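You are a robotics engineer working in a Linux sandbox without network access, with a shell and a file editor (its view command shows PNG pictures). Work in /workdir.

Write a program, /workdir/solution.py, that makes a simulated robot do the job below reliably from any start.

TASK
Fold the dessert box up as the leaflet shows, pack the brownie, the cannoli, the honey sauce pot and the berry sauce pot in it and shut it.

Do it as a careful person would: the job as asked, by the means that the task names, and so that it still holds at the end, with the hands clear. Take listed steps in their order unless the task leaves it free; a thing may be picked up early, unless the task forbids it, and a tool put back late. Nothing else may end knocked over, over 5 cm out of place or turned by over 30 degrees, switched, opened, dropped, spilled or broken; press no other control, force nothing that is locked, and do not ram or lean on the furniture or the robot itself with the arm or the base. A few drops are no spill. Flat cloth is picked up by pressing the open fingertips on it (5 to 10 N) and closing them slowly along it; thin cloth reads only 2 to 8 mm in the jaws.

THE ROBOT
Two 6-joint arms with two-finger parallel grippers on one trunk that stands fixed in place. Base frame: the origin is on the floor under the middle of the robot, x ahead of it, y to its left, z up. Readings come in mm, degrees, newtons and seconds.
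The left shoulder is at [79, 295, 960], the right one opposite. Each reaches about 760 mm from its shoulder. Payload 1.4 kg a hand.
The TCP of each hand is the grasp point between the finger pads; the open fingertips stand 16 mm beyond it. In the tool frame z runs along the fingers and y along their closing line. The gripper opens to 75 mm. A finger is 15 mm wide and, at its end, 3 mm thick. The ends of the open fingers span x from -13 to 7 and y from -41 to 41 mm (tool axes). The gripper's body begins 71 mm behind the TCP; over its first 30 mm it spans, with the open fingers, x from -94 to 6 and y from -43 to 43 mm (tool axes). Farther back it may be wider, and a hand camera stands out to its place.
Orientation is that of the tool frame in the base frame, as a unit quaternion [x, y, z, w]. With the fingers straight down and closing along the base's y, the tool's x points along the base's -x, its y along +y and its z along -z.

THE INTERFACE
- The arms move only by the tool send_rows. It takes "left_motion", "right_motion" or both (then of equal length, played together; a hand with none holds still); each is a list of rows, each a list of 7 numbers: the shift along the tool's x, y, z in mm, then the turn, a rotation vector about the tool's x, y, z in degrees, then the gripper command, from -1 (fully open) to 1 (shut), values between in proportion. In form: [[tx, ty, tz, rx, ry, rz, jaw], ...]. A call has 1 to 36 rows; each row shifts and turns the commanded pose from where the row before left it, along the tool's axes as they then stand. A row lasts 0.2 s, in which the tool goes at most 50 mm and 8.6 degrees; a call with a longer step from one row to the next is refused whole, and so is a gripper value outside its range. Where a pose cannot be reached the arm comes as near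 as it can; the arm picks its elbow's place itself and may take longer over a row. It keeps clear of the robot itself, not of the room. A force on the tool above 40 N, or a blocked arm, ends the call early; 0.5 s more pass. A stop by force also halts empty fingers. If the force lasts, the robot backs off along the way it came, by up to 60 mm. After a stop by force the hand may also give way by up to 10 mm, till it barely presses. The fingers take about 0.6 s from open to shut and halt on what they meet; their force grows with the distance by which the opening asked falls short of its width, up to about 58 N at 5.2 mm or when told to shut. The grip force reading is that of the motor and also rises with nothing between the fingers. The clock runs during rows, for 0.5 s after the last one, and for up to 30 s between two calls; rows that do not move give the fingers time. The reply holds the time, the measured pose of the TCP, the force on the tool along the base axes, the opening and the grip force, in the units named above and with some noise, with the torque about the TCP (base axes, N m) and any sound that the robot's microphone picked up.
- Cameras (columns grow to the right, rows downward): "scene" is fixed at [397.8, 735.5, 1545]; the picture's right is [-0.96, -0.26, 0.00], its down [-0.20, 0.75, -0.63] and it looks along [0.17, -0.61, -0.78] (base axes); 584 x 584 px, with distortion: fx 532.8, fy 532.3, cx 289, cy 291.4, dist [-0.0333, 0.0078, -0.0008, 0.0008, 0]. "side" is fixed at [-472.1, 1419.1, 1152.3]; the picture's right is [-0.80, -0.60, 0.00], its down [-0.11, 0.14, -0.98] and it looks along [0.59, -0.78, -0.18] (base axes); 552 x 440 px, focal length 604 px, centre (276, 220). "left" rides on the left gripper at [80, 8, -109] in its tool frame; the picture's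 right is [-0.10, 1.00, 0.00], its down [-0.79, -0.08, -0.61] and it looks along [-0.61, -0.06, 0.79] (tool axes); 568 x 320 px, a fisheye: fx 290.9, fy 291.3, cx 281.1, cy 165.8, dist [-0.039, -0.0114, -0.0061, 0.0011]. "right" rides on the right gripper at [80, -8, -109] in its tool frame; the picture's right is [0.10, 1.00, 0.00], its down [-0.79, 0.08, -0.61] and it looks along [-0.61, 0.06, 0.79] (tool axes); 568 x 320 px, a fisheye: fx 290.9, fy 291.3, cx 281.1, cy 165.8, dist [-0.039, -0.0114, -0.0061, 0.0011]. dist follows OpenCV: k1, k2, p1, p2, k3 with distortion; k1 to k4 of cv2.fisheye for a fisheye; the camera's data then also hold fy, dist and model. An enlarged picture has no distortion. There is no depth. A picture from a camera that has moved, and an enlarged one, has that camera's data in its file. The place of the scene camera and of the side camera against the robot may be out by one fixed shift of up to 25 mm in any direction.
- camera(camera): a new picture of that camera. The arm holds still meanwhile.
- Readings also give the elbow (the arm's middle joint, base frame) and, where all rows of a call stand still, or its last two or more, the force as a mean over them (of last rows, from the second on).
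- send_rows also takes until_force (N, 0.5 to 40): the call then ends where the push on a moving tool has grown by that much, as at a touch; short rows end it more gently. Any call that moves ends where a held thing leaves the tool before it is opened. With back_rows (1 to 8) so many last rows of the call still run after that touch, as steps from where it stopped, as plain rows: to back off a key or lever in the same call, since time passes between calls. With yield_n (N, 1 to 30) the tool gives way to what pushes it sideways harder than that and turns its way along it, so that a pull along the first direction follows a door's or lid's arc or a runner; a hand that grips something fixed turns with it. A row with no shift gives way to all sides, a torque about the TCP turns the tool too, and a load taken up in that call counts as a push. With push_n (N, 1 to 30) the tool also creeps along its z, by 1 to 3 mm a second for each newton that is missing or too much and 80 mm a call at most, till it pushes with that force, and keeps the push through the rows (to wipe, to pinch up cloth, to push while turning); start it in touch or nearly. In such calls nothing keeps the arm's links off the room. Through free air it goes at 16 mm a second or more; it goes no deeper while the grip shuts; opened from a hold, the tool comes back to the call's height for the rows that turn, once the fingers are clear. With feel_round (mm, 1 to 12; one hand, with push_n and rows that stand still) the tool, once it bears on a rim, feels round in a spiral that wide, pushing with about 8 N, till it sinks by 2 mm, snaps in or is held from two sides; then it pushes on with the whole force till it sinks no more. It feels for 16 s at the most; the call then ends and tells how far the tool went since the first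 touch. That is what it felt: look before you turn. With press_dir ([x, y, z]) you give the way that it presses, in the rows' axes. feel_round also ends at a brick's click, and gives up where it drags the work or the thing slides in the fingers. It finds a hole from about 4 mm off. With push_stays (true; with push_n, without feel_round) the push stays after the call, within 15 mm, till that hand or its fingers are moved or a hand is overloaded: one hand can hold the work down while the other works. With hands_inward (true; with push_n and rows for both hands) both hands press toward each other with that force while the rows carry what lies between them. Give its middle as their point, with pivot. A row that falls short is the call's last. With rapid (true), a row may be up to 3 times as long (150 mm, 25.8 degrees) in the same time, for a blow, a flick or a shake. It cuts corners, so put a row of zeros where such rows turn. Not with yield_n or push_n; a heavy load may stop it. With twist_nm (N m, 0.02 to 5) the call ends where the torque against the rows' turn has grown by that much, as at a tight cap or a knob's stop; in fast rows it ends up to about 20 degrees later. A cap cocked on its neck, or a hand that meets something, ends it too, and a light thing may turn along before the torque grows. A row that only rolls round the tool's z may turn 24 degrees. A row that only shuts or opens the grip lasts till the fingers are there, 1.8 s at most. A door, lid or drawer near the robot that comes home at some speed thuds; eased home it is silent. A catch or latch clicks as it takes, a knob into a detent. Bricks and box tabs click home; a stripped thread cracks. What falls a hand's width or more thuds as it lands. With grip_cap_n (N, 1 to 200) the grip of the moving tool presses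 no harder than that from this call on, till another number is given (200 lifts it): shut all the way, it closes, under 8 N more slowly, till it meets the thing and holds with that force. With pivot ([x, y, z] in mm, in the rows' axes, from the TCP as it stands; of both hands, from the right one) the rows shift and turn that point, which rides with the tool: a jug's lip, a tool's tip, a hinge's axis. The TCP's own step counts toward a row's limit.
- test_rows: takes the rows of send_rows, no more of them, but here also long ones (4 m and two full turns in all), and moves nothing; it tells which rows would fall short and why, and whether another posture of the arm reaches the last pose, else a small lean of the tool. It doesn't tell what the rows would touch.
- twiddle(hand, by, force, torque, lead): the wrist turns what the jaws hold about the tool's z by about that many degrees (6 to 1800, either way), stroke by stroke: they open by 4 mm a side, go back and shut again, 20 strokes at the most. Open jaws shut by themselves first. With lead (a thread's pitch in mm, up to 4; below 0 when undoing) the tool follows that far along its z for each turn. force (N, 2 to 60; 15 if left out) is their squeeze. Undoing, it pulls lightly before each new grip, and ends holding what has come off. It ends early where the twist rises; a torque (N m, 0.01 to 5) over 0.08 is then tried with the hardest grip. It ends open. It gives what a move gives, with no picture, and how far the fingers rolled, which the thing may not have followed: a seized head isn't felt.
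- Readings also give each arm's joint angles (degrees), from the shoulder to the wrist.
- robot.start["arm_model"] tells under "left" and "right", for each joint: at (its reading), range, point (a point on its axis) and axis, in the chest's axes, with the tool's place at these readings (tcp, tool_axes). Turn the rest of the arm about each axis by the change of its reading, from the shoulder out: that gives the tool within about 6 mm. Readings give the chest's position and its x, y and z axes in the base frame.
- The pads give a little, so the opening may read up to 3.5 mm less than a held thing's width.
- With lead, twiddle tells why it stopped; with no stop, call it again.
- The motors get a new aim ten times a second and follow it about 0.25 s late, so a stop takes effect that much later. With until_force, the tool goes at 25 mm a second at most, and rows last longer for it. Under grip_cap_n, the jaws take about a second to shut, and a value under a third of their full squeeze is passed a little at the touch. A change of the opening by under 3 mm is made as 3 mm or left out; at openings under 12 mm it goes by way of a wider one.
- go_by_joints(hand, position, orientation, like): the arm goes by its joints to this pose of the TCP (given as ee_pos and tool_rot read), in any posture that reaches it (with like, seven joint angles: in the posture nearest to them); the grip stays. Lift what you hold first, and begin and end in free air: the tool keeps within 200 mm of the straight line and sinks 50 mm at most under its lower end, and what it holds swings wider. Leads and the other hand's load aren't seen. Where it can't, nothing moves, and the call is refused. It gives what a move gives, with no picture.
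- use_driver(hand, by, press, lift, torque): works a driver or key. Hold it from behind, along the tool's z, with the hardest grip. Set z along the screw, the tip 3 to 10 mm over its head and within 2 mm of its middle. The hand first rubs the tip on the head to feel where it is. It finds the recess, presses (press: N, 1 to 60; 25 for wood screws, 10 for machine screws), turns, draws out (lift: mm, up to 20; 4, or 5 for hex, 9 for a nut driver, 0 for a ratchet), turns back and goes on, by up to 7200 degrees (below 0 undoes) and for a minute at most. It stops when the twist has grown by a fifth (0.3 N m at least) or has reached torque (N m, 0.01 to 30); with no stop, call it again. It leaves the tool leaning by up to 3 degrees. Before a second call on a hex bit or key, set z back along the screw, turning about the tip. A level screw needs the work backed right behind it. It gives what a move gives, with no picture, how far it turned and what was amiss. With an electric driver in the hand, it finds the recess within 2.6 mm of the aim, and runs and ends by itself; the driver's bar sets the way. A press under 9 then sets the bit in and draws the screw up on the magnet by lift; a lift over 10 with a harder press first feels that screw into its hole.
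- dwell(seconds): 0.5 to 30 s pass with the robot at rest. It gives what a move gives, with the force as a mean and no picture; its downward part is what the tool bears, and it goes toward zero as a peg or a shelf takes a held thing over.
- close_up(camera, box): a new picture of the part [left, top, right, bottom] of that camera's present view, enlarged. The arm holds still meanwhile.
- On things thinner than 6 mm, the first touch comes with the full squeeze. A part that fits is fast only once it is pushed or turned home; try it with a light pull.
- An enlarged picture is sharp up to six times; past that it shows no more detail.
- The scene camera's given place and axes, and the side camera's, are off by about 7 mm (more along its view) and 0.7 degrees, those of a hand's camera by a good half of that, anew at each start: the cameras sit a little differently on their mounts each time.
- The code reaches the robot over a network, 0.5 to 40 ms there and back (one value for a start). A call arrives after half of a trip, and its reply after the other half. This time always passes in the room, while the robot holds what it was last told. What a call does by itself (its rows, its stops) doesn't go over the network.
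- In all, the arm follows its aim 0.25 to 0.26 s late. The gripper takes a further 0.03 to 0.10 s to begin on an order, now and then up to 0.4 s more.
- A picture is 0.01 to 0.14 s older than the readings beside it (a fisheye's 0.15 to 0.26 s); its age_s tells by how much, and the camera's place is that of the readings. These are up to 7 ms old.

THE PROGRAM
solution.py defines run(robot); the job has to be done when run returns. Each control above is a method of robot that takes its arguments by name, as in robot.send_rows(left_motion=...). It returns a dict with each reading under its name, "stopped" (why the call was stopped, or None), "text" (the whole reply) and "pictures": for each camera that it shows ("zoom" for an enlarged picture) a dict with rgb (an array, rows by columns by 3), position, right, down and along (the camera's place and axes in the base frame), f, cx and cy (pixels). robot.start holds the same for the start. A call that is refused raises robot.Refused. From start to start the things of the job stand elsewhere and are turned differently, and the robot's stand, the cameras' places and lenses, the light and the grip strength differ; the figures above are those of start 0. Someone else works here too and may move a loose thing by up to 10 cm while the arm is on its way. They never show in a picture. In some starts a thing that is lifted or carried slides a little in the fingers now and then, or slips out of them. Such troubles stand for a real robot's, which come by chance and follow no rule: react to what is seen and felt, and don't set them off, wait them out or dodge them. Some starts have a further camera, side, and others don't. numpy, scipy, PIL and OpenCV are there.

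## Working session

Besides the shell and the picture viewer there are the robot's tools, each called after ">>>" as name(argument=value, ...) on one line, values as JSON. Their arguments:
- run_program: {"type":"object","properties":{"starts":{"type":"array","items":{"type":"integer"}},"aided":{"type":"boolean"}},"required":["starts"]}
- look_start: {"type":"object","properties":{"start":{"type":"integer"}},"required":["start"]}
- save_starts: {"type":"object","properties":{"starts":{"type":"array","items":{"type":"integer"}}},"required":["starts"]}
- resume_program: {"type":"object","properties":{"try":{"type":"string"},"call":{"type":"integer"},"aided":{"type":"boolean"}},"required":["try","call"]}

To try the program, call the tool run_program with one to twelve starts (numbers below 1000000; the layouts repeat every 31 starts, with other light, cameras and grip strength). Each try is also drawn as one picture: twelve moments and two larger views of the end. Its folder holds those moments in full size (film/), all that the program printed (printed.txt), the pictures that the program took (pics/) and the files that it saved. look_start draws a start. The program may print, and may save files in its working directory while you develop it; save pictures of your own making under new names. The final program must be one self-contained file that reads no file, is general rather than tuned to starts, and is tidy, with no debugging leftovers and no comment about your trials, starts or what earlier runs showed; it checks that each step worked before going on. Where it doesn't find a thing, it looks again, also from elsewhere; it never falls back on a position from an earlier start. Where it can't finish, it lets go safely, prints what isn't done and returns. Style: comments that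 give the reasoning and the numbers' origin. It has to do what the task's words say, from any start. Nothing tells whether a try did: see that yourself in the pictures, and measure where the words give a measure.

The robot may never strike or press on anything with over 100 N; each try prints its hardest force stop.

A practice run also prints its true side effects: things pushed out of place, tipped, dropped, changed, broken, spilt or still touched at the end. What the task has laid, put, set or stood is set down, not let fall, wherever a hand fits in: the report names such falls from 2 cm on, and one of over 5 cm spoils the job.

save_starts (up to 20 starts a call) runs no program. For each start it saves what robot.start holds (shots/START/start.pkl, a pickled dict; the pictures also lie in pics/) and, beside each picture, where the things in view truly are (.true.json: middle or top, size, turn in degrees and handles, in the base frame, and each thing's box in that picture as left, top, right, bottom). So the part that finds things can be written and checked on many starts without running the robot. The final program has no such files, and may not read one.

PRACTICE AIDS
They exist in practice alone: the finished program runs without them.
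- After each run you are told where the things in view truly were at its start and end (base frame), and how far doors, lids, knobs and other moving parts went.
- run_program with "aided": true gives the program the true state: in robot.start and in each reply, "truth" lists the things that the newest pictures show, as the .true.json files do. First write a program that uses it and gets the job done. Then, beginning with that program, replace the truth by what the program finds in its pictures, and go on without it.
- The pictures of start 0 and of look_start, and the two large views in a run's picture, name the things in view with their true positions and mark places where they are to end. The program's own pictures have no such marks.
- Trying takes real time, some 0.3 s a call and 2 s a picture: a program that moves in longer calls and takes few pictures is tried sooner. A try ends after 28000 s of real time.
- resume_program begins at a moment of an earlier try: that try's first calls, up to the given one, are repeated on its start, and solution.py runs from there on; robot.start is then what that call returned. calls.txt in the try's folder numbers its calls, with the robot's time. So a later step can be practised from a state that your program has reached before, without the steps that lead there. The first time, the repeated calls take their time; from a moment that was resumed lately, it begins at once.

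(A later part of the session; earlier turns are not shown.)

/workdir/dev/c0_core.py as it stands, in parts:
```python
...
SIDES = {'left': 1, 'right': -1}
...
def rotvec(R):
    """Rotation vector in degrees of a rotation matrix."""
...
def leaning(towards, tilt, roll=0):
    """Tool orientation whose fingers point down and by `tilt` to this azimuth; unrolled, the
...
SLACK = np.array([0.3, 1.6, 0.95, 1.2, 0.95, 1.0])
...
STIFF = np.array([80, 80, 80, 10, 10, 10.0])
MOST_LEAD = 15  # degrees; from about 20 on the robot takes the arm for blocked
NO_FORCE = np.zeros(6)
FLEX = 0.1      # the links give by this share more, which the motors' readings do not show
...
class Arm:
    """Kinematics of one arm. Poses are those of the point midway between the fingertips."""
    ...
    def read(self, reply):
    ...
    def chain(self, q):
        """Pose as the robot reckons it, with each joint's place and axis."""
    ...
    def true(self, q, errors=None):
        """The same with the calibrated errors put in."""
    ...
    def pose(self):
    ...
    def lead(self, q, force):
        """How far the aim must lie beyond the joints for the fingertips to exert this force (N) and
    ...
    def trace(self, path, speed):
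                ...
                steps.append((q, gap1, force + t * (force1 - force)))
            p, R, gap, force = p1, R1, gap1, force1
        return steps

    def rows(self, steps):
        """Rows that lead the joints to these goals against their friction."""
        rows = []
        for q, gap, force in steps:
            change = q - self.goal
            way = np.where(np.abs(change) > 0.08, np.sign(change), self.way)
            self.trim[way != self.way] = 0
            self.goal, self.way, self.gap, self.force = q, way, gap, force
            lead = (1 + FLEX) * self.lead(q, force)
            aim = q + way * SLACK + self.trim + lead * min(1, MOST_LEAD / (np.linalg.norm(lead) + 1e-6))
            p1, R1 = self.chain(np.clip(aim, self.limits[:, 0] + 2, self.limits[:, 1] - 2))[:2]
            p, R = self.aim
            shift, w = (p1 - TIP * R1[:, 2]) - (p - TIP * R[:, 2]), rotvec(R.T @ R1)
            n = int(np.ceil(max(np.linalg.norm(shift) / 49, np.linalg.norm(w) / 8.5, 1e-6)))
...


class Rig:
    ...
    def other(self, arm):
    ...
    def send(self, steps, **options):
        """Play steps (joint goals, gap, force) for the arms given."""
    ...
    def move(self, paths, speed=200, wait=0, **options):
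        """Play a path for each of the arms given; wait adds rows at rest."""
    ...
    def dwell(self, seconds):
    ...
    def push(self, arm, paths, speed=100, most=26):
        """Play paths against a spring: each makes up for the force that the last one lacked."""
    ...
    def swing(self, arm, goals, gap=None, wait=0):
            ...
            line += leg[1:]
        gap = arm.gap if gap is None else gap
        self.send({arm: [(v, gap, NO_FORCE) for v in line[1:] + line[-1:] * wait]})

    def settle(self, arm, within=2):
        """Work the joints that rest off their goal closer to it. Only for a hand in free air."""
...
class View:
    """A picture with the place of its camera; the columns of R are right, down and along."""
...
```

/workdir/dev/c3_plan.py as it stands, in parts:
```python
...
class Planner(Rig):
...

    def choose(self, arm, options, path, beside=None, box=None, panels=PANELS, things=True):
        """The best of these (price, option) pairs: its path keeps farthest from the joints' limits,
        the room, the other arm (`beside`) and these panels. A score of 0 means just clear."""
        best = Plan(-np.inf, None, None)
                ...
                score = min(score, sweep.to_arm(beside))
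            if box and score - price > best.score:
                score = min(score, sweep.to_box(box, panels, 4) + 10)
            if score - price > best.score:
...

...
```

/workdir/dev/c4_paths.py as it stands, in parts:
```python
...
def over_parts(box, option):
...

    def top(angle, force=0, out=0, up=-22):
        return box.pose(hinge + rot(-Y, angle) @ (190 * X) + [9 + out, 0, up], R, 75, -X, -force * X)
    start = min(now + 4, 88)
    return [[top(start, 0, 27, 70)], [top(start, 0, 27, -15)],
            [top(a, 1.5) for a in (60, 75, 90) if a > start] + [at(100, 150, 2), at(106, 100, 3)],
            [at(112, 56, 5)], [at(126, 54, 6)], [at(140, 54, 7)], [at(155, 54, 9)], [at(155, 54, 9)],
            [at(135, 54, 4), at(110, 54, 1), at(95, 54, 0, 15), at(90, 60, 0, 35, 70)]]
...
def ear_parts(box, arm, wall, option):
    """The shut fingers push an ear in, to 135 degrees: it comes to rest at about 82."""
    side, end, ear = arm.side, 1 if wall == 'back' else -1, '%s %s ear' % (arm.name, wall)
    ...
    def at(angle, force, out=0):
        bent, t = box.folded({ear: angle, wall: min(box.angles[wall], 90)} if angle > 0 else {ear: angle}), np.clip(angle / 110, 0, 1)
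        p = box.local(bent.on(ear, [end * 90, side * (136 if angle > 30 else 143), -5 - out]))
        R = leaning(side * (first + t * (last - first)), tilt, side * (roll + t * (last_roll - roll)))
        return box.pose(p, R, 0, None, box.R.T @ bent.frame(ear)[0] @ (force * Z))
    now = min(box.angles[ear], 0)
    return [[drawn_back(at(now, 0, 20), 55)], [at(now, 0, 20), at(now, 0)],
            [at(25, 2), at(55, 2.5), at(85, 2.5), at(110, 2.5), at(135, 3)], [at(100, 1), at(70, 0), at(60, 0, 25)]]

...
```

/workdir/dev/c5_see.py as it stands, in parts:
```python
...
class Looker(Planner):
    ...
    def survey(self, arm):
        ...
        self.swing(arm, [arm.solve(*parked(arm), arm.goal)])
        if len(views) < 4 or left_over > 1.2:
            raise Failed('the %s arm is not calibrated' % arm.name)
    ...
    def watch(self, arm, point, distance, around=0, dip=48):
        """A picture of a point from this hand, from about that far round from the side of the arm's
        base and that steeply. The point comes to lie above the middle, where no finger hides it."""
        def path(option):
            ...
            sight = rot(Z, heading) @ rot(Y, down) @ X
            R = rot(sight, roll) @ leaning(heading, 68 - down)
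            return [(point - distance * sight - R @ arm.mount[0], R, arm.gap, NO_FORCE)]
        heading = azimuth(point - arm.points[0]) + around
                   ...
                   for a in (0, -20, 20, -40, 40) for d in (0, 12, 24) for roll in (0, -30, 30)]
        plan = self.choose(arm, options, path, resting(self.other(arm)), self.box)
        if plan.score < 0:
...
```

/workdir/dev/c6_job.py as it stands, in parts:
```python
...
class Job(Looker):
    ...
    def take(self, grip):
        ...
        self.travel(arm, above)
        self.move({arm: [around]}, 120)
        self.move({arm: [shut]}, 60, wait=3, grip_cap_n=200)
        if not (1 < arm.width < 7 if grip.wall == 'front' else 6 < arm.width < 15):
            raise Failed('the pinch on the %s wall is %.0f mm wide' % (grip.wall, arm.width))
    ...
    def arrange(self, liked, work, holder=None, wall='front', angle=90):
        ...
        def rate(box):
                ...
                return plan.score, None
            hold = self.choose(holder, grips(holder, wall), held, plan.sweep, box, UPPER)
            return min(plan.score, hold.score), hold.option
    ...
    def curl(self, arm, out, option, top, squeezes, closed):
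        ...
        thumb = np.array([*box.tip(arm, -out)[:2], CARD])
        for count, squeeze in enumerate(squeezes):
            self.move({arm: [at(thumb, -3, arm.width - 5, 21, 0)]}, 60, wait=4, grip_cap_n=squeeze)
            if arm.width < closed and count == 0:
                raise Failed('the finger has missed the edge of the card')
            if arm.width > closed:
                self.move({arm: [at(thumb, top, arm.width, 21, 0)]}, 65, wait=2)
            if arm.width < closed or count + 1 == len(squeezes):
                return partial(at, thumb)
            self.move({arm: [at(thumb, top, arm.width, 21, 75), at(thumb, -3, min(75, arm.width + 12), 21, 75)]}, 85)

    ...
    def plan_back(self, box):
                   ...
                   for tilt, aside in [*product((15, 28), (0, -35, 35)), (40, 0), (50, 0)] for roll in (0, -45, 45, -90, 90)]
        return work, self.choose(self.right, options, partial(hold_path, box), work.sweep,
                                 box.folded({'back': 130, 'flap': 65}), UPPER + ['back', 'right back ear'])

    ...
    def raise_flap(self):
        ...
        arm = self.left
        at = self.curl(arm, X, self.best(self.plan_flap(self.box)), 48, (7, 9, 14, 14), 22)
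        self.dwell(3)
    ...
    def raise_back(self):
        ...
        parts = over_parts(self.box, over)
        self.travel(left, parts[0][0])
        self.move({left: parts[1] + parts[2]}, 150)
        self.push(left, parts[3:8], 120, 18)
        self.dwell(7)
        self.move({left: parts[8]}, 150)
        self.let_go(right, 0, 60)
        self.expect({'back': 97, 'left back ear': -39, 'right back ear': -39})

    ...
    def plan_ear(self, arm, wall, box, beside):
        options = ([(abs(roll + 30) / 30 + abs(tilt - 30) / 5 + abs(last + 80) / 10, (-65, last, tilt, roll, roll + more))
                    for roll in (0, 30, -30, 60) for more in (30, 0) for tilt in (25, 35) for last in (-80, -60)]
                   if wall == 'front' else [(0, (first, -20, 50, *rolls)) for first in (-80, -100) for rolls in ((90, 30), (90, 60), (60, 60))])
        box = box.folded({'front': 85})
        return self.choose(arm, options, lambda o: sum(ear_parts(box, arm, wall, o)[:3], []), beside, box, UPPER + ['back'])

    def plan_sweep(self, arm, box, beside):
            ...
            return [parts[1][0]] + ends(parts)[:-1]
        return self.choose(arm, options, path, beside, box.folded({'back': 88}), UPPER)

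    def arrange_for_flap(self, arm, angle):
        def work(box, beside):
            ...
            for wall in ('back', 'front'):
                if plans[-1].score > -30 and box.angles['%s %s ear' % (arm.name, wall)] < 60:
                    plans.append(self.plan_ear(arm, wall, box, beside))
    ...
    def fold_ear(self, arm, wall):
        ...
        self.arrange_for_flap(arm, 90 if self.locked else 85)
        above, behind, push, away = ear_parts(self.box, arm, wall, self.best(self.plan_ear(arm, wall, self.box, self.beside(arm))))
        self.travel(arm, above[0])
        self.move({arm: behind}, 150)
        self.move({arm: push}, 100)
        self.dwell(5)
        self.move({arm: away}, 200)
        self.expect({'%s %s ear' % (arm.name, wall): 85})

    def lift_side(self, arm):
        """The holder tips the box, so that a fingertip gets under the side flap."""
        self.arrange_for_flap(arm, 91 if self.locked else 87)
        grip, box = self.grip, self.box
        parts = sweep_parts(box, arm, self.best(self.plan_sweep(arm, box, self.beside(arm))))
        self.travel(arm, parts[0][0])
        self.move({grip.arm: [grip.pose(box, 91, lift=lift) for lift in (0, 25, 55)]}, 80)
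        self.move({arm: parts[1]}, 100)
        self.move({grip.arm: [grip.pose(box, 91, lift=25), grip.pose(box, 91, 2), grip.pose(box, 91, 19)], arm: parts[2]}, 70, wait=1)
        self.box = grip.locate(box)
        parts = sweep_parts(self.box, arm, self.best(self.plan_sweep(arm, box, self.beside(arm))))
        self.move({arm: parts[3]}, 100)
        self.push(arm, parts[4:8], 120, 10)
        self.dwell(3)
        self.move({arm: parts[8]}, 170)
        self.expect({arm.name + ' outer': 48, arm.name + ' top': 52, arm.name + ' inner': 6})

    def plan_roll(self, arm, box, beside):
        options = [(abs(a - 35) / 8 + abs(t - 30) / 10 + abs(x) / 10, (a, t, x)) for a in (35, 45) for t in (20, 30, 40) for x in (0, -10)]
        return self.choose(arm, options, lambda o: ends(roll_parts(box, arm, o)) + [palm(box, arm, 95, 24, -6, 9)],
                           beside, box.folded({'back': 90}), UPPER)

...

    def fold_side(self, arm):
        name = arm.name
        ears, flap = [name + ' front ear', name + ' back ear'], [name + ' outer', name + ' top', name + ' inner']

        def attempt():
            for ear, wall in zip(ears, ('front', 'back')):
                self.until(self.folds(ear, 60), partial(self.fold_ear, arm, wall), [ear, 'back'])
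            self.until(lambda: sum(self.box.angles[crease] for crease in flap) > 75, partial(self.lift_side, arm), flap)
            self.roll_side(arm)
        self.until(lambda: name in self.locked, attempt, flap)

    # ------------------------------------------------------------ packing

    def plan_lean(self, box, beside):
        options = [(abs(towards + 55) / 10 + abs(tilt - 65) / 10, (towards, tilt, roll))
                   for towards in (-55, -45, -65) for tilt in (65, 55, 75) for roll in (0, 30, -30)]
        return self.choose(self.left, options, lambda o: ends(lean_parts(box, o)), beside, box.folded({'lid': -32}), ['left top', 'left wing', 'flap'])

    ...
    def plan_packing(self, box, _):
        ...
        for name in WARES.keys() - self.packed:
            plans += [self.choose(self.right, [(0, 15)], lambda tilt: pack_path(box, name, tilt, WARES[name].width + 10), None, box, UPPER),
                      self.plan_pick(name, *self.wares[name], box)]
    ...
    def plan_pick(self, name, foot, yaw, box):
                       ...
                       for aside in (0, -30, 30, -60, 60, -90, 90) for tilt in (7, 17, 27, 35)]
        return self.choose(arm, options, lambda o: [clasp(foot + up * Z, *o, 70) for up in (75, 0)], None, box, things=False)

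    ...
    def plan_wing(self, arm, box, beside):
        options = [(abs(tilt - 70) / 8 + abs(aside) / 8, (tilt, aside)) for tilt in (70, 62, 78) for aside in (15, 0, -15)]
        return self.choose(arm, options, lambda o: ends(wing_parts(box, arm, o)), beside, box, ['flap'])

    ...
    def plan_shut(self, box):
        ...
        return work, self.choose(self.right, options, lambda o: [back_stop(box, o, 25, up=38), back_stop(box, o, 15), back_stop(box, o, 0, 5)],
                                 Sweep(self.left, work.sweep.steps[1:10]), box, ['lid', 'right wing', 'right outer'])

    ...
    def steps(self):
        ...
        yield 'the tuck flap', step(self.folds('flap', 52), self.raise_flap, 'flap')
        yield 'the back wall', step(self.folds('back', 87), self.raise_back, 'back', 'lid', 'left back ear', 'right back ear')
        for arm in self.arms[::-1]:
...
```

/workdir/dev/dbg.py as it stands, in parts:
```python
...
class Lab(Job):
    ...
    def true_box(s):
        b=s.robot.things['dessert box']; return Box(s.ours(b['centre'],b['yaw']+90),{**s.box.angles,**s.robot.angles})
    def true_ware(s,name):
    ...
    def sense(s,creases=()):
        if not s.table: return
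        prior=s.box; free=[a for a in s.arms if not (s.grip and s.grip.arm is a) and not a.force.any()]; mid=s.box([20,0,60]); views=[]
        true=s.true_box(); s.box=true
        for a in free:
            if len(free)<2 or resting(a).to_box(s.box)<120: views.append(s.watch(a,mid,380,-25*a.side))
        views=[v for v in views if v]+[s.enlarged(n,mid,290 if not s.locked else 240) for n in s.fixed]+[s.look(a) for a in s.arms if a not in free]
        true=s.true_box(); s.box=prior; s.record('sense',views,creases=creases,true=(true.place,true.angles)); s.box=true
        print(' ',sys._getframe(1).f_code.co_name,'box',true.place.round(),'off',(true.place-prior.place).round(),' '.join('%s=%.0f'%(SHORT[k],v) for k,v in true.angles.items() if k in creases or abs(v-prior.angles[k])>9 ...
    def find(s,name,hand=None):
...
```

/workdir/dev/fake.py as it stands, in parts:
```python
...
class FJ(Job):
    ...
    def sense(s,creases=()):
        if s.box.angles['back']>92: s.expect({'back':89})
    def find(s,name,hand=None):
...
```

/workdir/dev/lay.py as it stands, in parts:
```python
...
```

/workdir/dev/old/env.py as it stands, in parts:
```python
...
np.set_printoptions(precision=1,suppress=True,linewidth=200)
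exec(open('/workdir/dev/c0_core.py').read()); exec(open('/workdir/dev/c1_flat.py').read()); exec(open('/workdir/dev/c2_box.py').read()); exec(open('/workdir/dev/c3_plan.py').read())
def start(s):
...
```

```bash
cd /workdir; export OMP_NUM_THREADS=1; cat > dev/replay.py <<'E'
"""replay look_round offline from a run's pics"""
exec(open('/workdir/dev/ds.py').read())
def pic(f):
    d=json.load(open(f[:-4]+'.json')); d['rgb']=cv2.imread(f)[:,:,::-1].copy(); return d
def pics(run,s): return sorted(glob.glob('/workdir/runs/%03d_start%d/pics/*.png'%(run,s)))
E
cat > /tmp/a.py <<'E'
exec(open('/workdir/dev/replay.py').read())
ims=[]
for s in (14,1,24):
    P=pics(67,s); st=pickle.load(open(glob.glob('/workdir/dev/ck/%d_0_*'%s)[0],'rb'))['start']; A={n:Arm(n,st) for n in SIDES}
    P=[p for p in P if not p.split('/')[-1].startswith('000')]
    first=[hand_view(A[n],pic(p)) for n,p in zip(('left','right'),P[:2])]; scene=View(pic(P[2])); box=find_blank(first+[scene]); t=things(s)['dessert box']; print(s,box.place,t['centre'],t['yaw']+90)
    arm=A['right']; views=[]
    for p in P[3:9]:
        v=hand_view(arm,pic(p)); arm.q=v.q; before=draw(v,box,(255,0,0)); ok=fit_camera(v,box,(40,25,16,8,4,3) if len(views)<2 else (12,6,3))
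        if ok: views.append(v); lo=calibrate(arm,views,box)
        print('  ',p[-14:],ok,ok and (len(v.rim[0]),round(lo,2)))
        if s==14: ims.append(draw(v,box,(0,0,255),before) if ok else before)
sheet(ims)
E
python3 /tmp/a.py
```

```text
14 [480. 176.   3.] [472.0, 198.0, 741.0] 3.0
   /006_right.png True (152, np.float64(0.3))
   /009_right.png True (124, np.float64(0.5))
   /011_right.png True (108, np.float64(0.48))
   /013_right.png True (119, np.float64(0.77))
   /016_right.png False False
   /018_right.png True (62, np.float64(1.06))
1 [352. 300.  15.] [357.0, 297.0, 741.0] 13.0
   /007_right.png True (160, np.float64(0.28))
   /009_right.png True (155, np.float64(0.53))
   /011_right.png True (117, np.float64(0.57))
   /014_right.png True (155, np.float64(0.99))
   /016_right.png True (144, np.float64(1.19))
   /019_right.png True (115, np.float64(1.36))
24 [316. 220. -24.] [316.0, 212.0, 741.0] -22.0
   /006_right.png True (92, np.float64(0.25))
   /009_right.png True (95, np.float64(0.43))
   /011_right.png True (124, np.float64(0.45))
   /013_right.png True (103, np.float64(0.96))
   /016_right.png True (99, np.float64(1.28))
   /019_right.png True (89, np.float64(1.35))
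```

View /tmp/m.png

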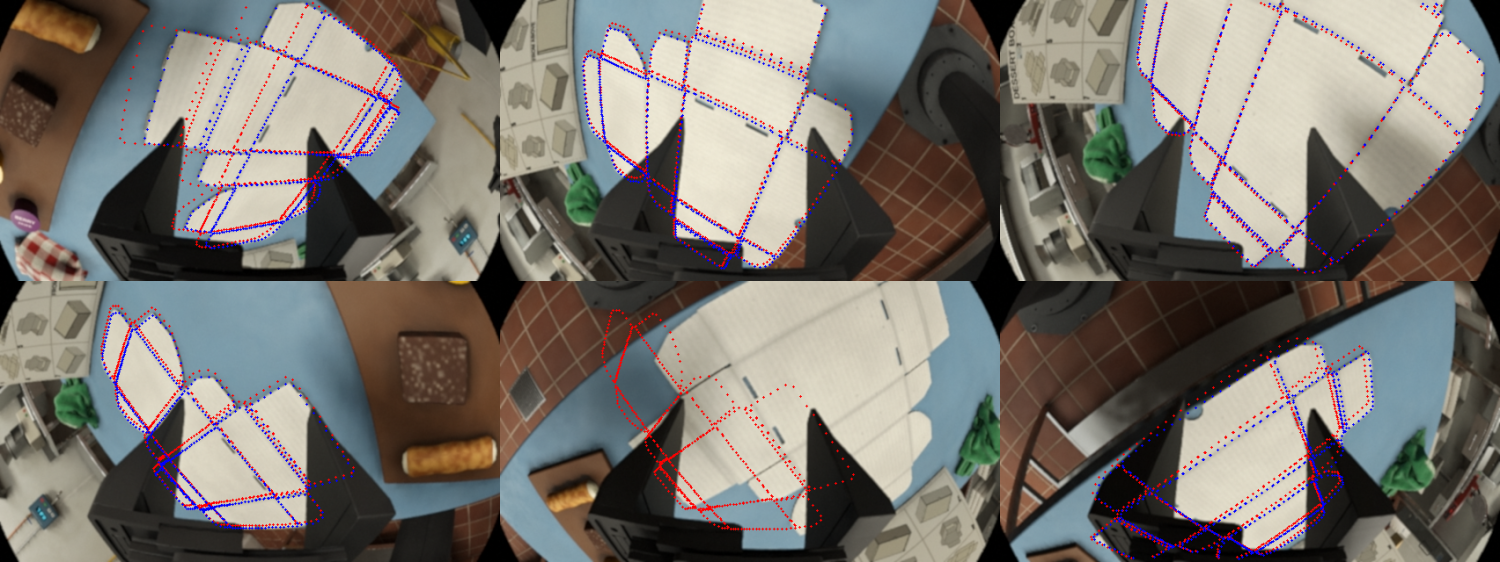

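```bash
cd /workdir
cat > /tmp/p.py <<'E'
import re
def sub(f,a,b,n=1):
    s=open('/workdir/dev/'+f).read(); assert s.count(a)>=1,(f,a); assert n!=1 or s.count(a)==1,(f,a,s.count(a)); open('/workdir/dev/'+f,'w').write(s.replace(a,b))
E
cp /tmp/p.py dev/edit.py
cat > /tmp/e.py <<'E'
exec(open('/workdir/dev/edit.py').read())
f='c0_core.py'
sub(f,"MOST_LEAD = 15  # degrees; from about 20 on the robot takes the arm for blocked\n","MOST_LEAD = 135, 17.5   # mm, degrees; from 150 and 20 on, the robot takes the arm for blocked\n")
sub(f,"""            lead = (1 + FLEX) * self.lead(q, force)
            aim = q + way * SLACK + self.trim + lead * min(1, MOST_LEAD / (np.linalg.norm(lead) + 1e-6))
            p1, R1 = self.chain(np.clip(aim, self.limits[:, 0] + 2, self.limits[:, 1] - 2))[:2]
            p, R = self.aim
""","""            lead, (p, R) = (1 + FLEX) * self.lead(q, force), self.chain(q)[:2]
            for share in np.arange(1, 0, -0.03):
                aim = q + way * SLACK + self.trim + share * lead
                p1, R1 = self.chain(np.clip(aim, self.limits[:, 0] + 2, self.limits[:, 1] - 2))[:2]
                if np.linalg.norm(p1 - p) < MOST_LEAD[0] and np.linalg.norm(rotvec(R1 @ R.T)) < MOST_LEAD[1]:
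                    break
            p, R = self.aim
""")
sub(f,"""            p, R, gap, force = p1, R1, gap1, force1
        return steps
""","""            p, R, gap, force = p1, R1, gap1, force1
        return self.eased(steps)

    def eased(self, steps):
        \"\"\"A joint that is stopped short coasts on through its friction; so a long last step comes in three.\"\"\"
        (q0, _, force0), (q, gap, force) = ([(self.goal, None, self.force)] + steps)[-2:]
        shares = (0.55, 0.85, 1) if np.abs(q - q0)[:3].max() > 1.2 else (1,)
        return steps[:-1] + [(q0 + t * (q - q0), gap, force0 + t * (force - force0)) for t in shares]
""")
sub(f,"""        gap = arm.gap if gap is None else gap
        self.send({arm: [(v, gap, NO_FORCE) for v in line[1:] + line[-1:] * wait]})
""","""        steps = arm.eased([(v, arm.gap if gap is None else gap, NO_FORCE) for v in line[1:]])
        self.send({arm: steps + steps[-1:] * wait})
""")
f='c4_paths.py'
sub(f,"""    def top(angle, force=0, out=0, up=-22):""","""    def top(angle, force=0, out=0, up=-34):""")
sub(f,"""    start = min(now + 4, 88)
    return [[top(start, 0, 27, 70)], [top(start, 0, 27, -15)],
            [top(a, 1.5) for a in (60, 75, 90) if a > start] + [at(100, 150, 2), at(106, 100, 3)],
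            [at(112, 56, 5)], [at(126, 54, 6)], [at(140, 54, 7)], [at(155, 54, 9)], [at(155, 54, 9)],""",
"""    start = min(now, 88)
    return [[top(start, 0, 27, 70)], [top(start, 0, 27), top(start, 1)],
            [top(a, 1.5) for a in (60, 75, 90) if a > start] + [at(100, 145, 1.5), at(106, 100, 2)],
            [at(114, 56, 3)], [at(130, 54, 5)], [at(143, 54, 7)], [at(157, 54, 9)], [at(157, 54, 9)],""")
sub(f,'''"""The shut fingers push an ear in, to 135 degrees: it comes to rest at about 82."""''','''"""The shut fingers push an ear in, to 158 degrees: it comes to rest at 95 and creeps on to 82."""''')
sub(f,"np.clip(angle / 110, 0, 1)","np.clip(angle / 150, 0, 1)")
sub(f,"[end * 90, side * (136 if angle > 30 else 143), -5 - out]","[end * 88, side * (134 if angle > 30 else 141), -5 - out]")
sub(f,"""    return [[drawn_back(at(now, 0, 20), 55)], [at(now, 0, 20), at(now, 0)],
            [at(25, 2), at(55, 2.5), at(85, 2.5), at(110, 2.5), at(135, 3)], [at(100, 1), at(70, 0), at(60, 0, 25)]]""",
"""    return [[drawn_back(at(now, 0, 20), 55)], [at(now, 0, 20)], [at(now, 0), at(0, 0.5), at(25, 1)], [at(50, 1.2), at(75, 1.2)],
            [at(95, 1.2), at(115, 1.2)], [at(138, 1.5), at(158, 1.8)], [at(158, 1.8)],
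            [at(130, 1), at(100, 0), at(75, 0), at(65, 0, 25)]]""")
f='c5_see.py'
sub(f,"left_over > 1.2","left_over > 2.5")
sub(f,"leaning(heading, 68 - down)","leaning(heading, 57 - down)")
sub(f,"R @ arm.mount[0], R, arm.gap, NO_FORCE)]","R @ arm.mount[0], R, 75, NO_FORCE)]")
sub(f,"The point comes to lie above the middle, where no finger hides it.","The point comes to lie between the tips of the open fingers.")
f='c6_job.py'
sub(f,"""        self.move({arm: [around]}, 120)
        self.move({arm: [shut]}""","""        self.move({arm: [around]}, 120)
        self.settle(arm, 4)
        self.move({arm: [shut]}""")
sub(f,"""        for count, squeeze in enumerate(squeezes):
            self.move({arm: [at(thumb, -3, arm.width - 5, 21, 0)]}, 60, wait=4, grip_cap_n=squeeze)""",
"""        for count, squeeze in enumerate(squeezes):
            press = 21 if squeeze < 20 else 17      # with a hard squeeze's share, the robot would feel 40 N
            self.move({arm: [at(thumb, -3, arm.width - 5, press, 0)]}, 60, wait=4, grip_cap_n=squeeze)""")
sub(f,"at(thumb, top, arm.width, 21, 0)]}, 65, wait=2)","at(thumb, top, arm.width, press, 0)]}, 65, wait=2)")
sub(f,"[at(thumb, top, arm.width, 21, 75), at(thumb, -3, min(75, arm.width + 12), 21, 75)]","[at(thumb, top, arm.width, press, 75), at(thumb, -3, min(75, arm.width + 12), press, 75)]")
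sub(f,"(7, 9, 14, 14), 22)","(7, 9, 14, 14, 16, 18), 22)")
sub(f,"""        return work, self.choose(self.right, options, partial(hold_path, box), work.sweep,
                                 box.folded({'back': 130, 'flap': 65}), UPPER + ['back', 'right back ear'])""",
"""        return work, self.choose(self.right, options, partial(hold_path, box), work.sweep,
                                 [box.folded({'back': a, 'flap': 65}) for a in range(80, 161, 16)], UPPER + ['back'])""")
sub(f,"""        self.travel(left, parts[0][0])
        self.move({left: parts[1] + parts[2]}, 150)
        self.push(left, parts[3:8], 120, 18)
        self.dwell(7)""","""        self.travel(left, parts[0][0])
        self.move({left: parts[1] + parts[2]}, 150)
        self.push(left, parts[3:8], 120, 18)
        self.dwell(13)""")
sub(f,"self.expect({'back': 97, 'left back ear': -39, 'right back ear': -39})","self.expect({'back': 100, 'left back ear': -42, 'right back ear': -42})")
sub(f,"step(self.folds('back', 87)","step(self.folds('back', 92)")
sub(f,"""[(0, (first, -20, 50, *rolls)) for first in (-80, -100) for rolls in ((90, 30), (90, 60), (60, 60))])""",
"""[(abs(last + 35) / 4 + abs(tilt - 50) / 4, (first, last, tilt, *rolls)) for last in (-35, -20, 0) for tilt in (50, 42)
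                                            for first in (-80, -100) for rolls in ((90, 30), (90, 60), (60, 60))])""")
sub(f,"sum(ear_parts(box, arm, wall, o)[:3], []), beside, box, UPPER + ['back'])","ends(ear_parts(box, arm, wall, o))[:-2], beside, [box], UPPER + ['back'])")
sub(f,"""        above, behind, push, away = ear_parts(""","""        above, behind, *push, away = ear_parts(""")
sub(f,"""        self.move({arm: behind}, 150)
        self.move({arm: push}, 100)
        self.dwell(5)
        self.move({arm: away}, 200)
        self.expect({'%s %s ear' % (arm.name, wall): 85})""","""        self.move({arm: behind}, 150)
        self.settle(arm, 4)
        self.push(arm, push, 100, 5)
        self.dwell(9)
        self.move({arm: away}, 200)
        self.expect({'%s %s ear' % (arm.name, wall): 92})""")
a=open('/workdir/dev/'+f).read(); i=a.index("    def lift_side"); j=a.index("    def plan_roll")
sub(f,a[i:j],'''    def lift_side(self, arm):
        """The holder tips the box, so that a fingertip gets under the side flap. A loose front wall
        leans out at first, which lifts its ear off the flap; then its edge stops the flap upright."""
        self.arrange_for_flap(arm, 91 if self.locked else 85)
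        grip, box, leant = self.grip, self.box, 91 if self.locked else 80
        option, before = self.best(self.plan_sweep(arm, box, self.beside(arm))), grip.locate(box).place
        parts = sweep_parts(box, arm, option)
        self.travel(arm, parts[0][0])
        self.move({grip.arm: [grip.pose(box, 91, lift=lift) for lift in (0, 25, 55)]}, 80)
        self.move({arm: parts[1]}, 100)
        self.move({grip.arm: [grip.pose(box, 91, lift=25), grip.pose(box, leant, 2), grip.pose(box, leant, 19)], arm: parts[2]}, 70, wait=1)
        self.box = box.at(box.place + grip.locate(box).place - before)
        parts = sweep_parts(self.box, arm, option)
        self.push(arm, parts[3:5], 120, 6)
        self.move({grip.arm: [grip.pose(box, 91, 19)]}, 100)
        self.push(arm, parts[5:8], 120, 10)
        self.dwell(3)
        self.move({arm: parts[8]}, 170)
        self.expect({'front': 90, arm.name + ' outer': 48, arm.name + ' top': 52, arm.name + ' inner': 6})

''')
a=open('/workdir/dev/'+f).read(); i=a.index("    def fold_side"); j=a.index("    # ------------------------------------------------------------ packing")
sub(f,a[i:j],'''    def fold_side(self, arm):
        """An ear that stands out by more than 15 degrees wedges the side flap down."""
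        name = arm.name
        flap = [name + ' outer', name + ' top', name + ' inner']

        def attempt():
            angles = self.box.angles
            if angles[flap[0]] > 28 and sum(angles[crease] for crease in flap) > 75:
                return self.roll_side(arm)
            for wall in ('back', 'front'):
                if angles['%s %s ear' % (name, wall)] < 75:
                    return self.fold_ear(arm, wall)
            self.lift_side(arm)
        self.until(lambda: name in self.locked, attempt, flap + [name + ' back ear', name + ' front ear', 'back'], 10)

''')
sub(f,"box.angles['%s %s ear' % (arm.name, wall)] < 60:","box.angles['%s %s ear' % (arm.name, wall)] < 75:")
# choose takes a list of boxes
sub(f,"plan.sweep, box, UPPER)","plan.sweep, [box], UPPER)")
sub(f,"beside, box.folded({'back': 88}), UPPER)","beside, [box.folded({'back': 88})], UPPER)")
sub(f,"beside, box.folded({'back': 90}), UPPER)","beside, [box.folded({'back': 90})], UPPER)")
sub(f,"beside, box.folded({'lid': -32}),","beside, [box.folded({'lid': -32})],")
sub(f,"None, box, UPPER),","None, [box], UPPER),")
sub(f,"None, box, things=False)","None, [box], things=False)")
sub(f,"beside, box, ['flap'])","beside, [box], ['flap'])")
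sub(f,"steps[1:10]), box, [","steps[1:10]), [box], [")
sub('c5_see.py',"resting(self.other(arm)), self.box)","resting(self.other(arm)), [self.box])")
f='c3_plan.py'
sub(f,"beside=None, box=None, panels=PANELS","beside=None, boxes=(), panels=PANELS")
sub(f,"""the other arm (`beside`) and these panels.""","""the other arm (`beside`) and these panels of the boxes.""")
sub(f,"""            if box and score - price > best.score:
                score = min(score, sweep.to_box(box, panels, 4) + 10)""","""            for box in boxes:
                if score - price > best.score:
                    score = min(score, sweep.to_box(box, panels, 4) + (10 if len(boxes) == 1 else 0))""")
f='dbg.py'
sub(f,"""        b=s.robot.things['dessert box']; return Box(s.ours(b['centre'],b['yaw']+90),{**s.box.angles,**s.robot.angles})""",
"""        b=s.robot.things['dessert box']; return Box(s.ours(b['centre'],b['yaw']+90),{**s.box.angles,**{k:v for k,v in s.robot.angles.items() if s.robot.when.get(k,-9)>=s._n0}})""")
sub(f,"        prior=s.box; free=","        s._n0=s.robot.n; prior=s.box; free=")
sub(f,"' '.join('%s=%.0f'%(SHORT[k],v) for","' '.join('%s=%.0f%s'%(SHORT[k],v,'?'*(s.robot.when.get(k,-9)<s._n0)) for")
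sub(f,"s.box=true\n        print(","s.box=true\n        if s.grip: s.grip.at=true.tip(s.grip.arm)[int(s.grip.wall=='front')]\n        print(")
E
python3 /tmp/e.py && export OMP_NUM_THREADS=1 OPENBLAS_NUM_THREADS=1 && tail -22 dev/fake.py; (/usr/bin/time -v python3 dev/fake.py 21 1 2>&1 | grep -v '^\s[A-LN-Z]' | cut -c1-600 | head -20) & (python3 dev/fake.py 24 14 | cut -c1-600); wait
```

```text
        out=Job.site(s,liked,r); v=sc[tuple(out[0])]; room=s.table.room_for(s.box.at(out[0]))
        if V or v<2 or room<10 or np.abs(out[0]-s.box.place).max()>1: s.log.append('%s(%d,%d,%d):%.0f/%.0f n%d'%(s.stepname,*out[0],v,room,len(sc)))
        return out
    def best(s,plan):
        if plan.score<0: s.log.append('[%s %.0f]'%(sys._getframe(1).f_code.co_name,plan.score))
        return Job.best(s,plan)
    def take(s,g): s.log.append(g.arm.name[0].upper()); Job.take(s,g)
    def carry(s,w):
        m=min(map(s.table.room_for,w))
        if m<2: s.log.append('{route %.0f}'%m)
        Job.carry(s,w)
def go(no):
    r=R(start(no)); r.job=j=FJ(r); j.no=no; j.log=[]; t=time.time()
    for name,step in j.steps():
        j.stepname=''.join(w[0] for w in name.split() if w!='the')
        if V: print(name,flush=True)
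        try: step()
        except Failed as e: j.log.append('FAILED %s: %s'%(name,e)); break
    j.finish(); print(no,'%ds %dcpu'%(r.r['time_s'],time.time()-t),*j.log,flush=True)
if __name__=='__main__':
    for a in sys.argv[1:]:
        if a!='v': go(int(a))
bash: line 423: /usr/bin/time: No such file or directory
24 242s 12cpu tf(385,146,50):11/42 n2 R FAILED the back wall: it did not take in 4 tries
14 238s 29cpu tf(430,66,62):-6/4 n23 L bw(430,66,62):-6/4 n7 [raise_back -6] bw(430,66,62):-6/4 n7 [raise_back -6] bw(430,66,62):-6/4 n7 [raise_back -6] bw(430,66,62):-6/4 n7 [raise_back -6] FAILED the back wall: it did not take in 4 tries
```

```bash
cd /workdir; export OMP_NUM_THREADS=1 OPENBLAS_NUM_THREADS=1; sed -i "s/if s.box.angles\['back'\]>92: s.expect({'back':89})/if s.box.angles['back']>92 and 'lid' not in creases: s.expect({'back':88})/" dev/fake.py; sed -i "s/print(no,'%ds %dcpu'%(r.r\['time_s'\],time.time()-t)/import resource; print(no,'%ds %dcpu %dMB'%(r.r['time_s'],time.time()-t,resource.getrusage(0).ru_maxrss\/1024)/" dev/fake.py; (python3 dev/fake.py 21 1 2 3 4 5 | cut -c1-400 > /tmp/f1) & (python3 dev/fake.py 24 14 6 7 8 9 | cut -c1-400 > /tmp/f2); wait; cat /tmp/f1 /tmp/f2
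```

```text
  FAKE travel right ['travel', 'lift_side'] [ 38.  -3. 318.]
21 587s 47cpu 135MB tf(385,146,50):11/54 n2 rw(405,215,2):2/78 n60 R L rw(405,215,2):2/78 n2 rw(405,215,2):2/78 n2 R pb(415,70,15):19/57 n2 R L ll(435,110,-20):11/95 n2
1 623s 52cpu 146MB tf(355,186,50):13/30 n9 rw(435,235,-28):-2/38 n52 R L rw(480,275,-22):11/56 n19 rw(410,130,5):11/36 n2 R pb(445,110,33):19/28 n2 R rw(435,110,-20):20/31 n2 L L
2 609s 68cpu 156MB tf(370,166,56):8/23 n17 rw(450,195,-28):-2/28 n60 L L rw(410,130,5):11/51 n2 R pb(430,90,33):20/28 n5 R rw(435,110,-20):19/43 n2 L L
3 584s 44cpu 165MB tf(385,146,50):11/54 n2 rw(450,215,-4):4/83 n55 R L lw(410,90,4):15/71 n5 R R L ll(435,110,-20):11/116 n2
  FAKE travel right ['travel', 'lift_side'] [ 44.  -1. 307.]
  FAKE travel right ['travel', 'shut_lid'] [-1. 41. 99.]
4 619s 46cpu 176MB tf(340,246,56):8/14 n19 rw(405,315,-10):-2/58 n21 L L rw(405,315,-10):0/58 n1 rw(405,315,-10):0/58 n1 rw(410,170,5):11/25 n3 R pb(355,170,33):14/36 n5 R rw(435,150,-8):20/23 n4 R L ll(435,150,-8):-2/23 n60 [shut_lid -2]
5 624s 41cpu 186MB tf(385,146,50):11/60 n2 R rw(375,215,8):8/92 n54 R L lw(410,90,4):15/132 n5 L R R L ll(435,110,-20):11/135 n2
  FAKE travel left ['travel', 'take'] [ 31.  -4. 523.]
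24 614s 46cpu 135MB tf(385,146,50):11/42 n2 R rw(360,275,8):6/125 n45 R L rw(410,130,11):8/83 n60 R pb(385,30,9):18/22 n5 R L ll(435,110,-20):11/87 n2
14 607s 67cpu 146MB tf(430,66,62):-6/4 n23 L bw(430,66,62):-6/4 n7 [raise_back -6] rw(405,215,2):3/32 n60 L L R pb(415,70,15):16/22 n2 R L ll(435,110,-20):11/35 n2
  FAKE travel right ['travel', 'lift_side'] [ 42.  -5. 307.]
6 633s 61cpu 156MB tf(355,186,56):10/21 n14 L rw(435,235,-16):-2/26 n55 R L rw(435,235,-16):-0/26 n5 rw(435,235,-16):-0/26 n5 [lift_side -0] rw(410,130,5):11/30 n2 R pb(415,110,39):20/22 n4 R rw(435,130,-20):19/37 n4 L L
  FAKE travel left ['travel', 'lean_lid'] [ 13. -14.  86.]
7 596s 64cpu 166MB tf(400,186,56):3/22 n20 rw(375,155,2):8/22 n58 L L R pb(415,70,15):19/55 n2 R L ll(435,110,-20):11/71 n2
8 586s 44cpu 176MB tf(385,146,50):11/58 n2 rw(450,215,-4):4/108 n60 R L lw(410,90,4):15/127 n5 R R L ll(435,110,-20):11/139 n2
9 597s 34cpu 186MB tf(385,146,50):11/62 n1 {route -5} rw(435,215,-16):-2/13 n43 R L rw(435,215,14):12/36 n18 R pb(415,110,15):20/26 n4 R L ll(435,110,-20):11/47 n2
```

```bash
cd /workdir; export OMP_NUM_THREADS=1; free -m | head -2; cat > /tmp/a.py <<'E'
exec(open('/workdir/dev/env.py').read())
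for arm,place in ((RA,(420,175,-16)),(RA,(420,215,-4)),(LA,(410,90,10))):
  box=Box(place).folded({'front':85,'back':88,'flap':66,'left back ear':-40,'right back ear':-40}); out=[]
  for o in product((-80,-100,-65),(-50,-35,-20,0),(35,42,50,58),(90,60,30),(90,60,30,0)):
    st=follow(arm,ends(ear_parts(box,arm,'back',o))[:-2])
    if st is None: continue
    sw=Sweep(arm,st); c=[Sweep(arm,[s]).to_box(box,UPPER+['back'],4) for s in st]; out.append((min(2*(sw.room-6),sw.to_room(None),min(c)+10),o,round(sw.room),round(sw.to_room(None)),np.round(c)))
  out.sort(key=lambda v:-v[0]); print(arm.name,place)
  for last in (-50,-35,-20,0):
    for v in [v for v in out if v[1][1]==last][:3]: print('  %.0f'%v[0],*v[1:])
E
python3 /tmp/a.py
```

```text
               total        used        free      shared  buff/cache   available
Mem:            3984         347        3545          13         318        3637
right (420, 175, -16)
  17 (-80, -50, 58, 60, 90) 22 27 [55. 27. 36. 28. 20.  7.]
  17 (-80, -50, 58, 90, 90) 22 28 [57. 39. 47. 36. 27.  7.]
  17 (-65, -50, 58, 60, 90) 22 27 [43. 15. 39. 33. 22.  7.]
  12 (-65, -35, 50, 60, 0) 53 20 [29.  6. 18.  2.  8.  5.]
  11 (-80, -35, 58, 60, 60) 39 27 [55. 27. 35. 19. 11.  1.]
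  11 (-80, -35, 58, 90, 60) 36 28 [57. 39. 48. 33. 17.  1.]
  28 (-80, -20, 58, 90, 60) 25 28 [57. 39. 48. 38. 30. 20.]
  28 (-65, -20, 58, 90, 60) 25 28 [46. 27. 52. 43. 34. 20.]
  28 (-100, -20, 58, 90, 60) 25 28 [71. 54. 44. 31. 25. 20.]
  26 (-65, 0, 50, 90, 30) 24 26 [34. 20. 38. 25. 24. 16.]
  26 (-80, 0, 50, 90, 30) 24 26 [46. 32. 35. 19. 21. 16.]
  20 (-100, 0, 50, 90, 30) 24 26 [63. 48. 31. 10. 17. 16.]
right (420, 215, -4)
  17 (-80, -50, 58, 60, 90) 30 27 [55. 27. 36. 28. 20.  7.]
  17 (-80, -50, 58, 90, 90) 30 28 [57. 39. 47. 36. 27.  7.]
  17 (-65, -50, 58, 60, 90) 30 27 [43. 15. 39. 33. 22.  7.]
  25 (-80, -35, 58, 60, 90) 19 27 [55. 27. 37. 33. 30. 16.]
  25 (-65, -35, 58, 90, 90) 19 28 [46. 27. 51. 47. 35. 16.]
  25 (-80, -35, 58, 90, 90) 19 28 [57. 39. 48. 41. 33. 16.]
  28 (-65, -20, 58, 90, 60) 36 28 [46. 27. 52. 43. 34. 20.]
  28 (-80, -20, 58, 90, 60) 36 28 [57. 39. 48. 38. 30. 20.]
  27 (-80, -20, 58, 60, 60) 36 27 [55. 27. 35. 25. 23. 20.]
  26 (-65, 0, 50, 90, 30) 39 26 [34. 20. 38. 25. 24. 16.]
  26 (-80, 0, 50, 90, 30) 39 26 [46. 32. 35. 19. 21. 16.]
  20 (-65, 0, 50, 90, 0) 36 20 [34. 20. 35. 12. 24. 14.]
left (410, 90, 10)
  17 (-65, -50, 58, 60, 90) 31 27 [43. 15. 39. 33. 22.  7.]
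  17 (-65, -50, 58, 90, 90) 30 28 [46. 27. 51. 41. 29.  7.]
  17 (-80, -50, 58, 60, 90) 30 27 [55. 27. 36. 28. 20.  7.]
  23 (-65, -35, 50, 90, 90) 26 39 [34. 20. 39. 34. 29. 13.]
  23 (-80, -35, 50, 60, 90) 28 41 [43. 18. 24. 21. 17. 13.]
  23 (-80, -35, 50, 90, 90) 28 39 [46. 32. 35. 28. 26. 13.]
  32 (-80, -20, 50, 90, 90) 23 39 [46. 32. 36. 34. 36. 22.]
  30 (-65, -20, 50, 90, 90) 21 39 [34. 20. 39. 40. 38. 22.]
  28 (-80, -20, 42, 90, 90) 25 47 [37. 29. 23. 21. 25. 18.]
  29 (-80, 0, 42, 90, 60) 27 47 [37. 29. 24. 21. 20. 19.]
  29 (-80, 0, 50, 90, 60) 21 39 [46. 32. 37. 33. 34. 24.]
  29 (-65, 0, 42, 90, 60) 26 47 [24. 19. 27. 27. 23. 19.]
```

```bash
cd /workdir; export OMP_NUM_THREADS=1; cat > /tmp/a.py <<'E'
exec(open('/workdir/dev/env.py').read())
arm=RA; box=Box((420,215,-4)).folded({'front':85,'back':88,'flap':66,'left back ear':-40,'right back ear':-40})
for wall,opts in (('back',[(-80,-20,58,90,60),(-80,-20,50,90,90),(-80,-35,58,90,90),(-80,-20,50,90,60),(-80,0,50,90,30),(-80,0,42,90,60),(-80,-20,50,90,30)]),('front',[(-65,-80,25,-30,0),(-65,-80,35,-30,0),(-65,-60,25,0,30),(-65,-80,25,30,60),(-65,-100,25,0,0),(-65,-110,35,-30,-30),(-65,-110,25,30,30)])):
  for o in opts:
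    P=ear_parts(box,arm,wall,o); path=sum(P[2:6],[]); ang=[-40 if wall=='back' else 0,0,25,50,75,95,115,138,158]; st=follow(arm,path); ear='right %s ear'%wall
    if st is None: print(o,None); continue
    c=[]
    for s,a in zip(st,ang):
        sw=Sweep(arm,[s]); b=box.folded({ear:a}); d=b.distance(sw.centres,[ear])-sw.radii; c.append('%d/%d'%(d[sw.radii<3].min(),d[sw.radii>3].min()))
    sw=Sweep(arm,st); print(wall,o,*c,'room %d'%sw.room,'wall %.0f'%sw.to_box(box,[wall],0))
E
python3 /tmp/a.py
```

```text
back (-80, -20, 58, 90, 60) -2/-1 -1/-4 -1/-1 -1/1 0/4 0/6 1/8 2/10 2/8 room 35 wall 14
back (-80, -20, 50, 90, 90) -2/-4 -1/-6 -1/-1 -1/0 0/3 0/5 0/7 1/8 2/10 room 2 wall 14
back (-80, -35, 58, 90, 90) -2/-1 -1/-4 -1/0 0/2 0/5 0/7 1/9 2/11 2/8 room 18 wall 14
back (-80, -20, 50, 90, 60) -2/-4 -1/-6 -1/-1 -1/0 0/3 0/5 1/7 2/9 2/6 room 32 wall 14
back (-80, 0, 50, 90, 30) -2/-4 -1/-6 -1/-2 -1/0 0/1 0/3 1/5 2/6 1/5 room 39 wall 14
back (-80, 0, 42, 90, 60) -2/-5 -1/-5 -1/-2 -1/0 -1/0 0/2 0/4 1/5 2/7 room 7 wall 14
back (-80, -20, 50, 90, 30) -2/-4 -1/-6 -1/-2 -1/0 0/3 1/5 2/7 1/5 1/3 room 51 wall 14
front (-65, -80, 25, -30, 0) 0/-3 0/-3 0/-6 0/-6 0/-5 0/-5 0/-4 0/-4 0/-3 room 44 wall 1
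front (-65, -80, 35, -30, 0) 0/0 0/0 0/-2 0/-5 0/-5 0/-6 0/-5 0/-4 0/-3 room 62 wall -1
front (-65, -60, 25, 0, 30) 0/-6 0/-6 0/-6 0/-4 0/-4 0/-3 0/0 0/-1 -1/-5 room 48 wall 0
front (-65, -80, 25, 30, 60) 0/-5 0/-5 0/-5 0/-5 0/-4 0/0 1/3 0/0 -1/0 room 45 wall 8
front (-65, -100, 25, 0, 0) 0/-6 0/-6 0/-6 0/-4 0/-5 0/-5 0/-5 0/-4 0/-3 room 37 wall 8
front (-65, -110, 35, -30, -30) 0/0 0/0 0/0 0/-1 0/-3 0/-4 0/-5 0/-6 0/-5 room 37 wall -2
front (-65, -110, 25, 30, 30) 0/-5 0/-5 0/-6 0/-4 0/-5 0/-5 0/-3 0/0 0/1 room 20 wall 12
```

```bash
cd /workdir; export OMP_NUM_THREADS=1 OPENBLAS_NUM_THREADS=1; cat > /tmp/e.py <<'E'
exec(open('/workdir/dev/edit.py').read())
f='c6_job.py'
a=open('/workdir/dev/'+f).read(); i=a.index("        options = ([(abs(roll + 30)"); j=a.index("        box = box.folded({'front': 85})")
sub(f,a[i:j],'''        if wall == 'front':
            options = [(abs(roll) / 30 + abs(last + 80) / 10, (-65, last, tilt, roll, roll + more))
                       for roll in (0, 30, -30, 60) for more in (30, 0) for tilt in (25, 35) for last in (-80, -60)]
        else:
            options = enumerate([(-80, -20, 50, 90, 90), (-80, -20, 58, 90, 60), (-80, -35, 58, 90, 90), (-80, -20, 50, 90, 60),
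                                 (-80, 0, 50, 90, 30), (-65, -20, 50, 90, 60)])
''')
f='c4_paths.py'
sub(f,"    now = min(box.angles[ear], 0)\n","    now, most = min(box.angles[ear], 0), 160 if wall == 'back' else 152     # in front, the fingers' shanks lead their tips\n")
sub(f,"[at(138, 1.5), at(158, 1.8)], [at(158, 1.8)],","[at(135, 1.5), at(most, 1.8)], [at(most, 1.8)],")
sub(f,"to 158 degrees","to 160 degrees")
E
python3 /tmp/e.py; (python3 dev/fake.py 21 1 2 3 4 5 10 11 | cut -c1-400 > /tmp/f1) & (python3 dev/fake.py 24 14 6 7 8 9 12 13 | cut -c1-400 > /tmp/f2); wait; cat /tmp/f1 /tmp/f2
```

```text
21 606s 18cpu 136MB tf(385,146,50):11/54 n2 rw(420,255,-4):11/116 n17 L L rw(410,130,5):11/90 n2 R pb(415,50,27):19/32 n3 R rw(435,110,-20):19/95 n2 L L
1 609s 33cpu 147MB tf(355,186,50):13/30 n9 rw(420,315,-4):8/112 n36 L L rw(410,130,5):11/36 n2 R pb(445,110,33):19/28 n2 R rw(435,110,-20):20/31 n2 L L
2 607s 42cpu 157MB tf(370,166,56):8/23 n17 rw(420,295,-4):15/105 n37 L L rw(410,130,5):11/51 n2 R pb(430,90,33):20/28 n5 R rw(435,110,-20):19/43 n2 L L
3 605s 16cpu 166MB tf(385,146,50):11/54 n2 rw(450,235,-4):15/100 n15 L L rw(410,130,5):11/79 n2 R pb(415,30,15):20/25 n2 R rw(435,110,-20):19/116 n2 L L
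  FAKE travel right ['travel', 'lift_side'] [ 38.  -7. 290.]
  FAKE travel right ['travel', 'shut_lid'] [-1. 41. 99.]
4 624s 50cpu 177MB tf(340,246,56):8/14 n19 rw(465,295,-22):0/39 n18 L L rw(465,295,-22):0/39 n1 rw(465,295,-22):0/39 n1 rw(410,190,17):7/37 n60 lw(410,150,4):19/31 n3 R pb(355,170,33):14/36 n6 R rw(435,150,-8):20/23 n4 R L ll(435,150,-8):-2/23 n60 [shut_lid -2]
5 600s 17cpu 187MB tf(385,146,50):11/60 n2 R rw(420,215,-4):15/116 n15 R L R pb(415,70,15):19/107 n2 R L ll(435,110,-20):11/135 n2
10 584s 18cpu 187MB rw(420,215,-4):15/129 n14 [bring -10] R L R pb(415,70,15):18/105 n2 R L ll(435,110,-20):11/148 n2
  FAKE travel right ['travel', 'take'] [ 10.  -1. 213.]
11 601s 31cpu 187MB tf(400,126,56):5/22 n17 L rw(405,195,-4):11/50 n14 L L R pb(415,70,15):20/45 n2 R L ll(435,110,-20):11/63 n2
24 624s 22cpu 136MB tf(385,146,50):11/42 n2 R rw(465,255,-10):14/92 n24 L L rw(410,130,5):11/87 n2 R pb(415,50,27):18/28 n3 R rw(435,110,-20):19/87 n2 L L
14 603s 32cpu 147MB tf(430,66,62):-6/4 n23 L bw(430,66,62):-6/4 n7 [raise_back -6] rw(420,195,-4):12/31 n6 L L R pb(415,70,15):16/22 n2 R L ll(435,110,-20):11/35 n2
6 629s 36cpu 157MB tf(355,186,56):10/21 n14 L rw(375,315,2):12/102 n24 L L rw(410,130,5):11/30 n2 R pb(415,110,39):20/22 n4 R rw(435,130,-20):19/37 n4 L L
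7 592s 30cpu 167MB tf(400,186,56):3/22 n20 rw(420,195,-4):15/34 n9 L L R pb(415,70,15):19/55 n2 R L ll(435,110,-20):11/71 n2
8 583s 16cpu 177MB tf(385,146,50):11/58 n2 rw(420,215,-4):15/120 n12 R L R pb(415,70,15):18/101 n2 R L ll(435,110,-20):11/139 n2
9 614s 24cpu 187MB tf(385,146,50):11/62 n1 {route -5} rw(435,275,-16):5/71 n34 L L rw(410,130,5):11/28 n2 R pb(430,90,33):20/30 n3 R rw(435,110,-20):19/47 n2 L L
12 586s 34cpu 187MB tf(400,86,56):7/22 n24 {route -10} rw(420,175,-4):15/60 n6 L L R pb(415,70,15):20/70 n2 R L ll(435,110,-20):11/83 n2
13 623s 43cpu 187MB tf(400,186,56):3/22 n19 L rw(405,255,2):14/80 n44 L L rw(410,130,5):11/80 n2 R pb(415,30,15):19/24 n2 R rw(435,110,-20):19/83 n2 L L
```

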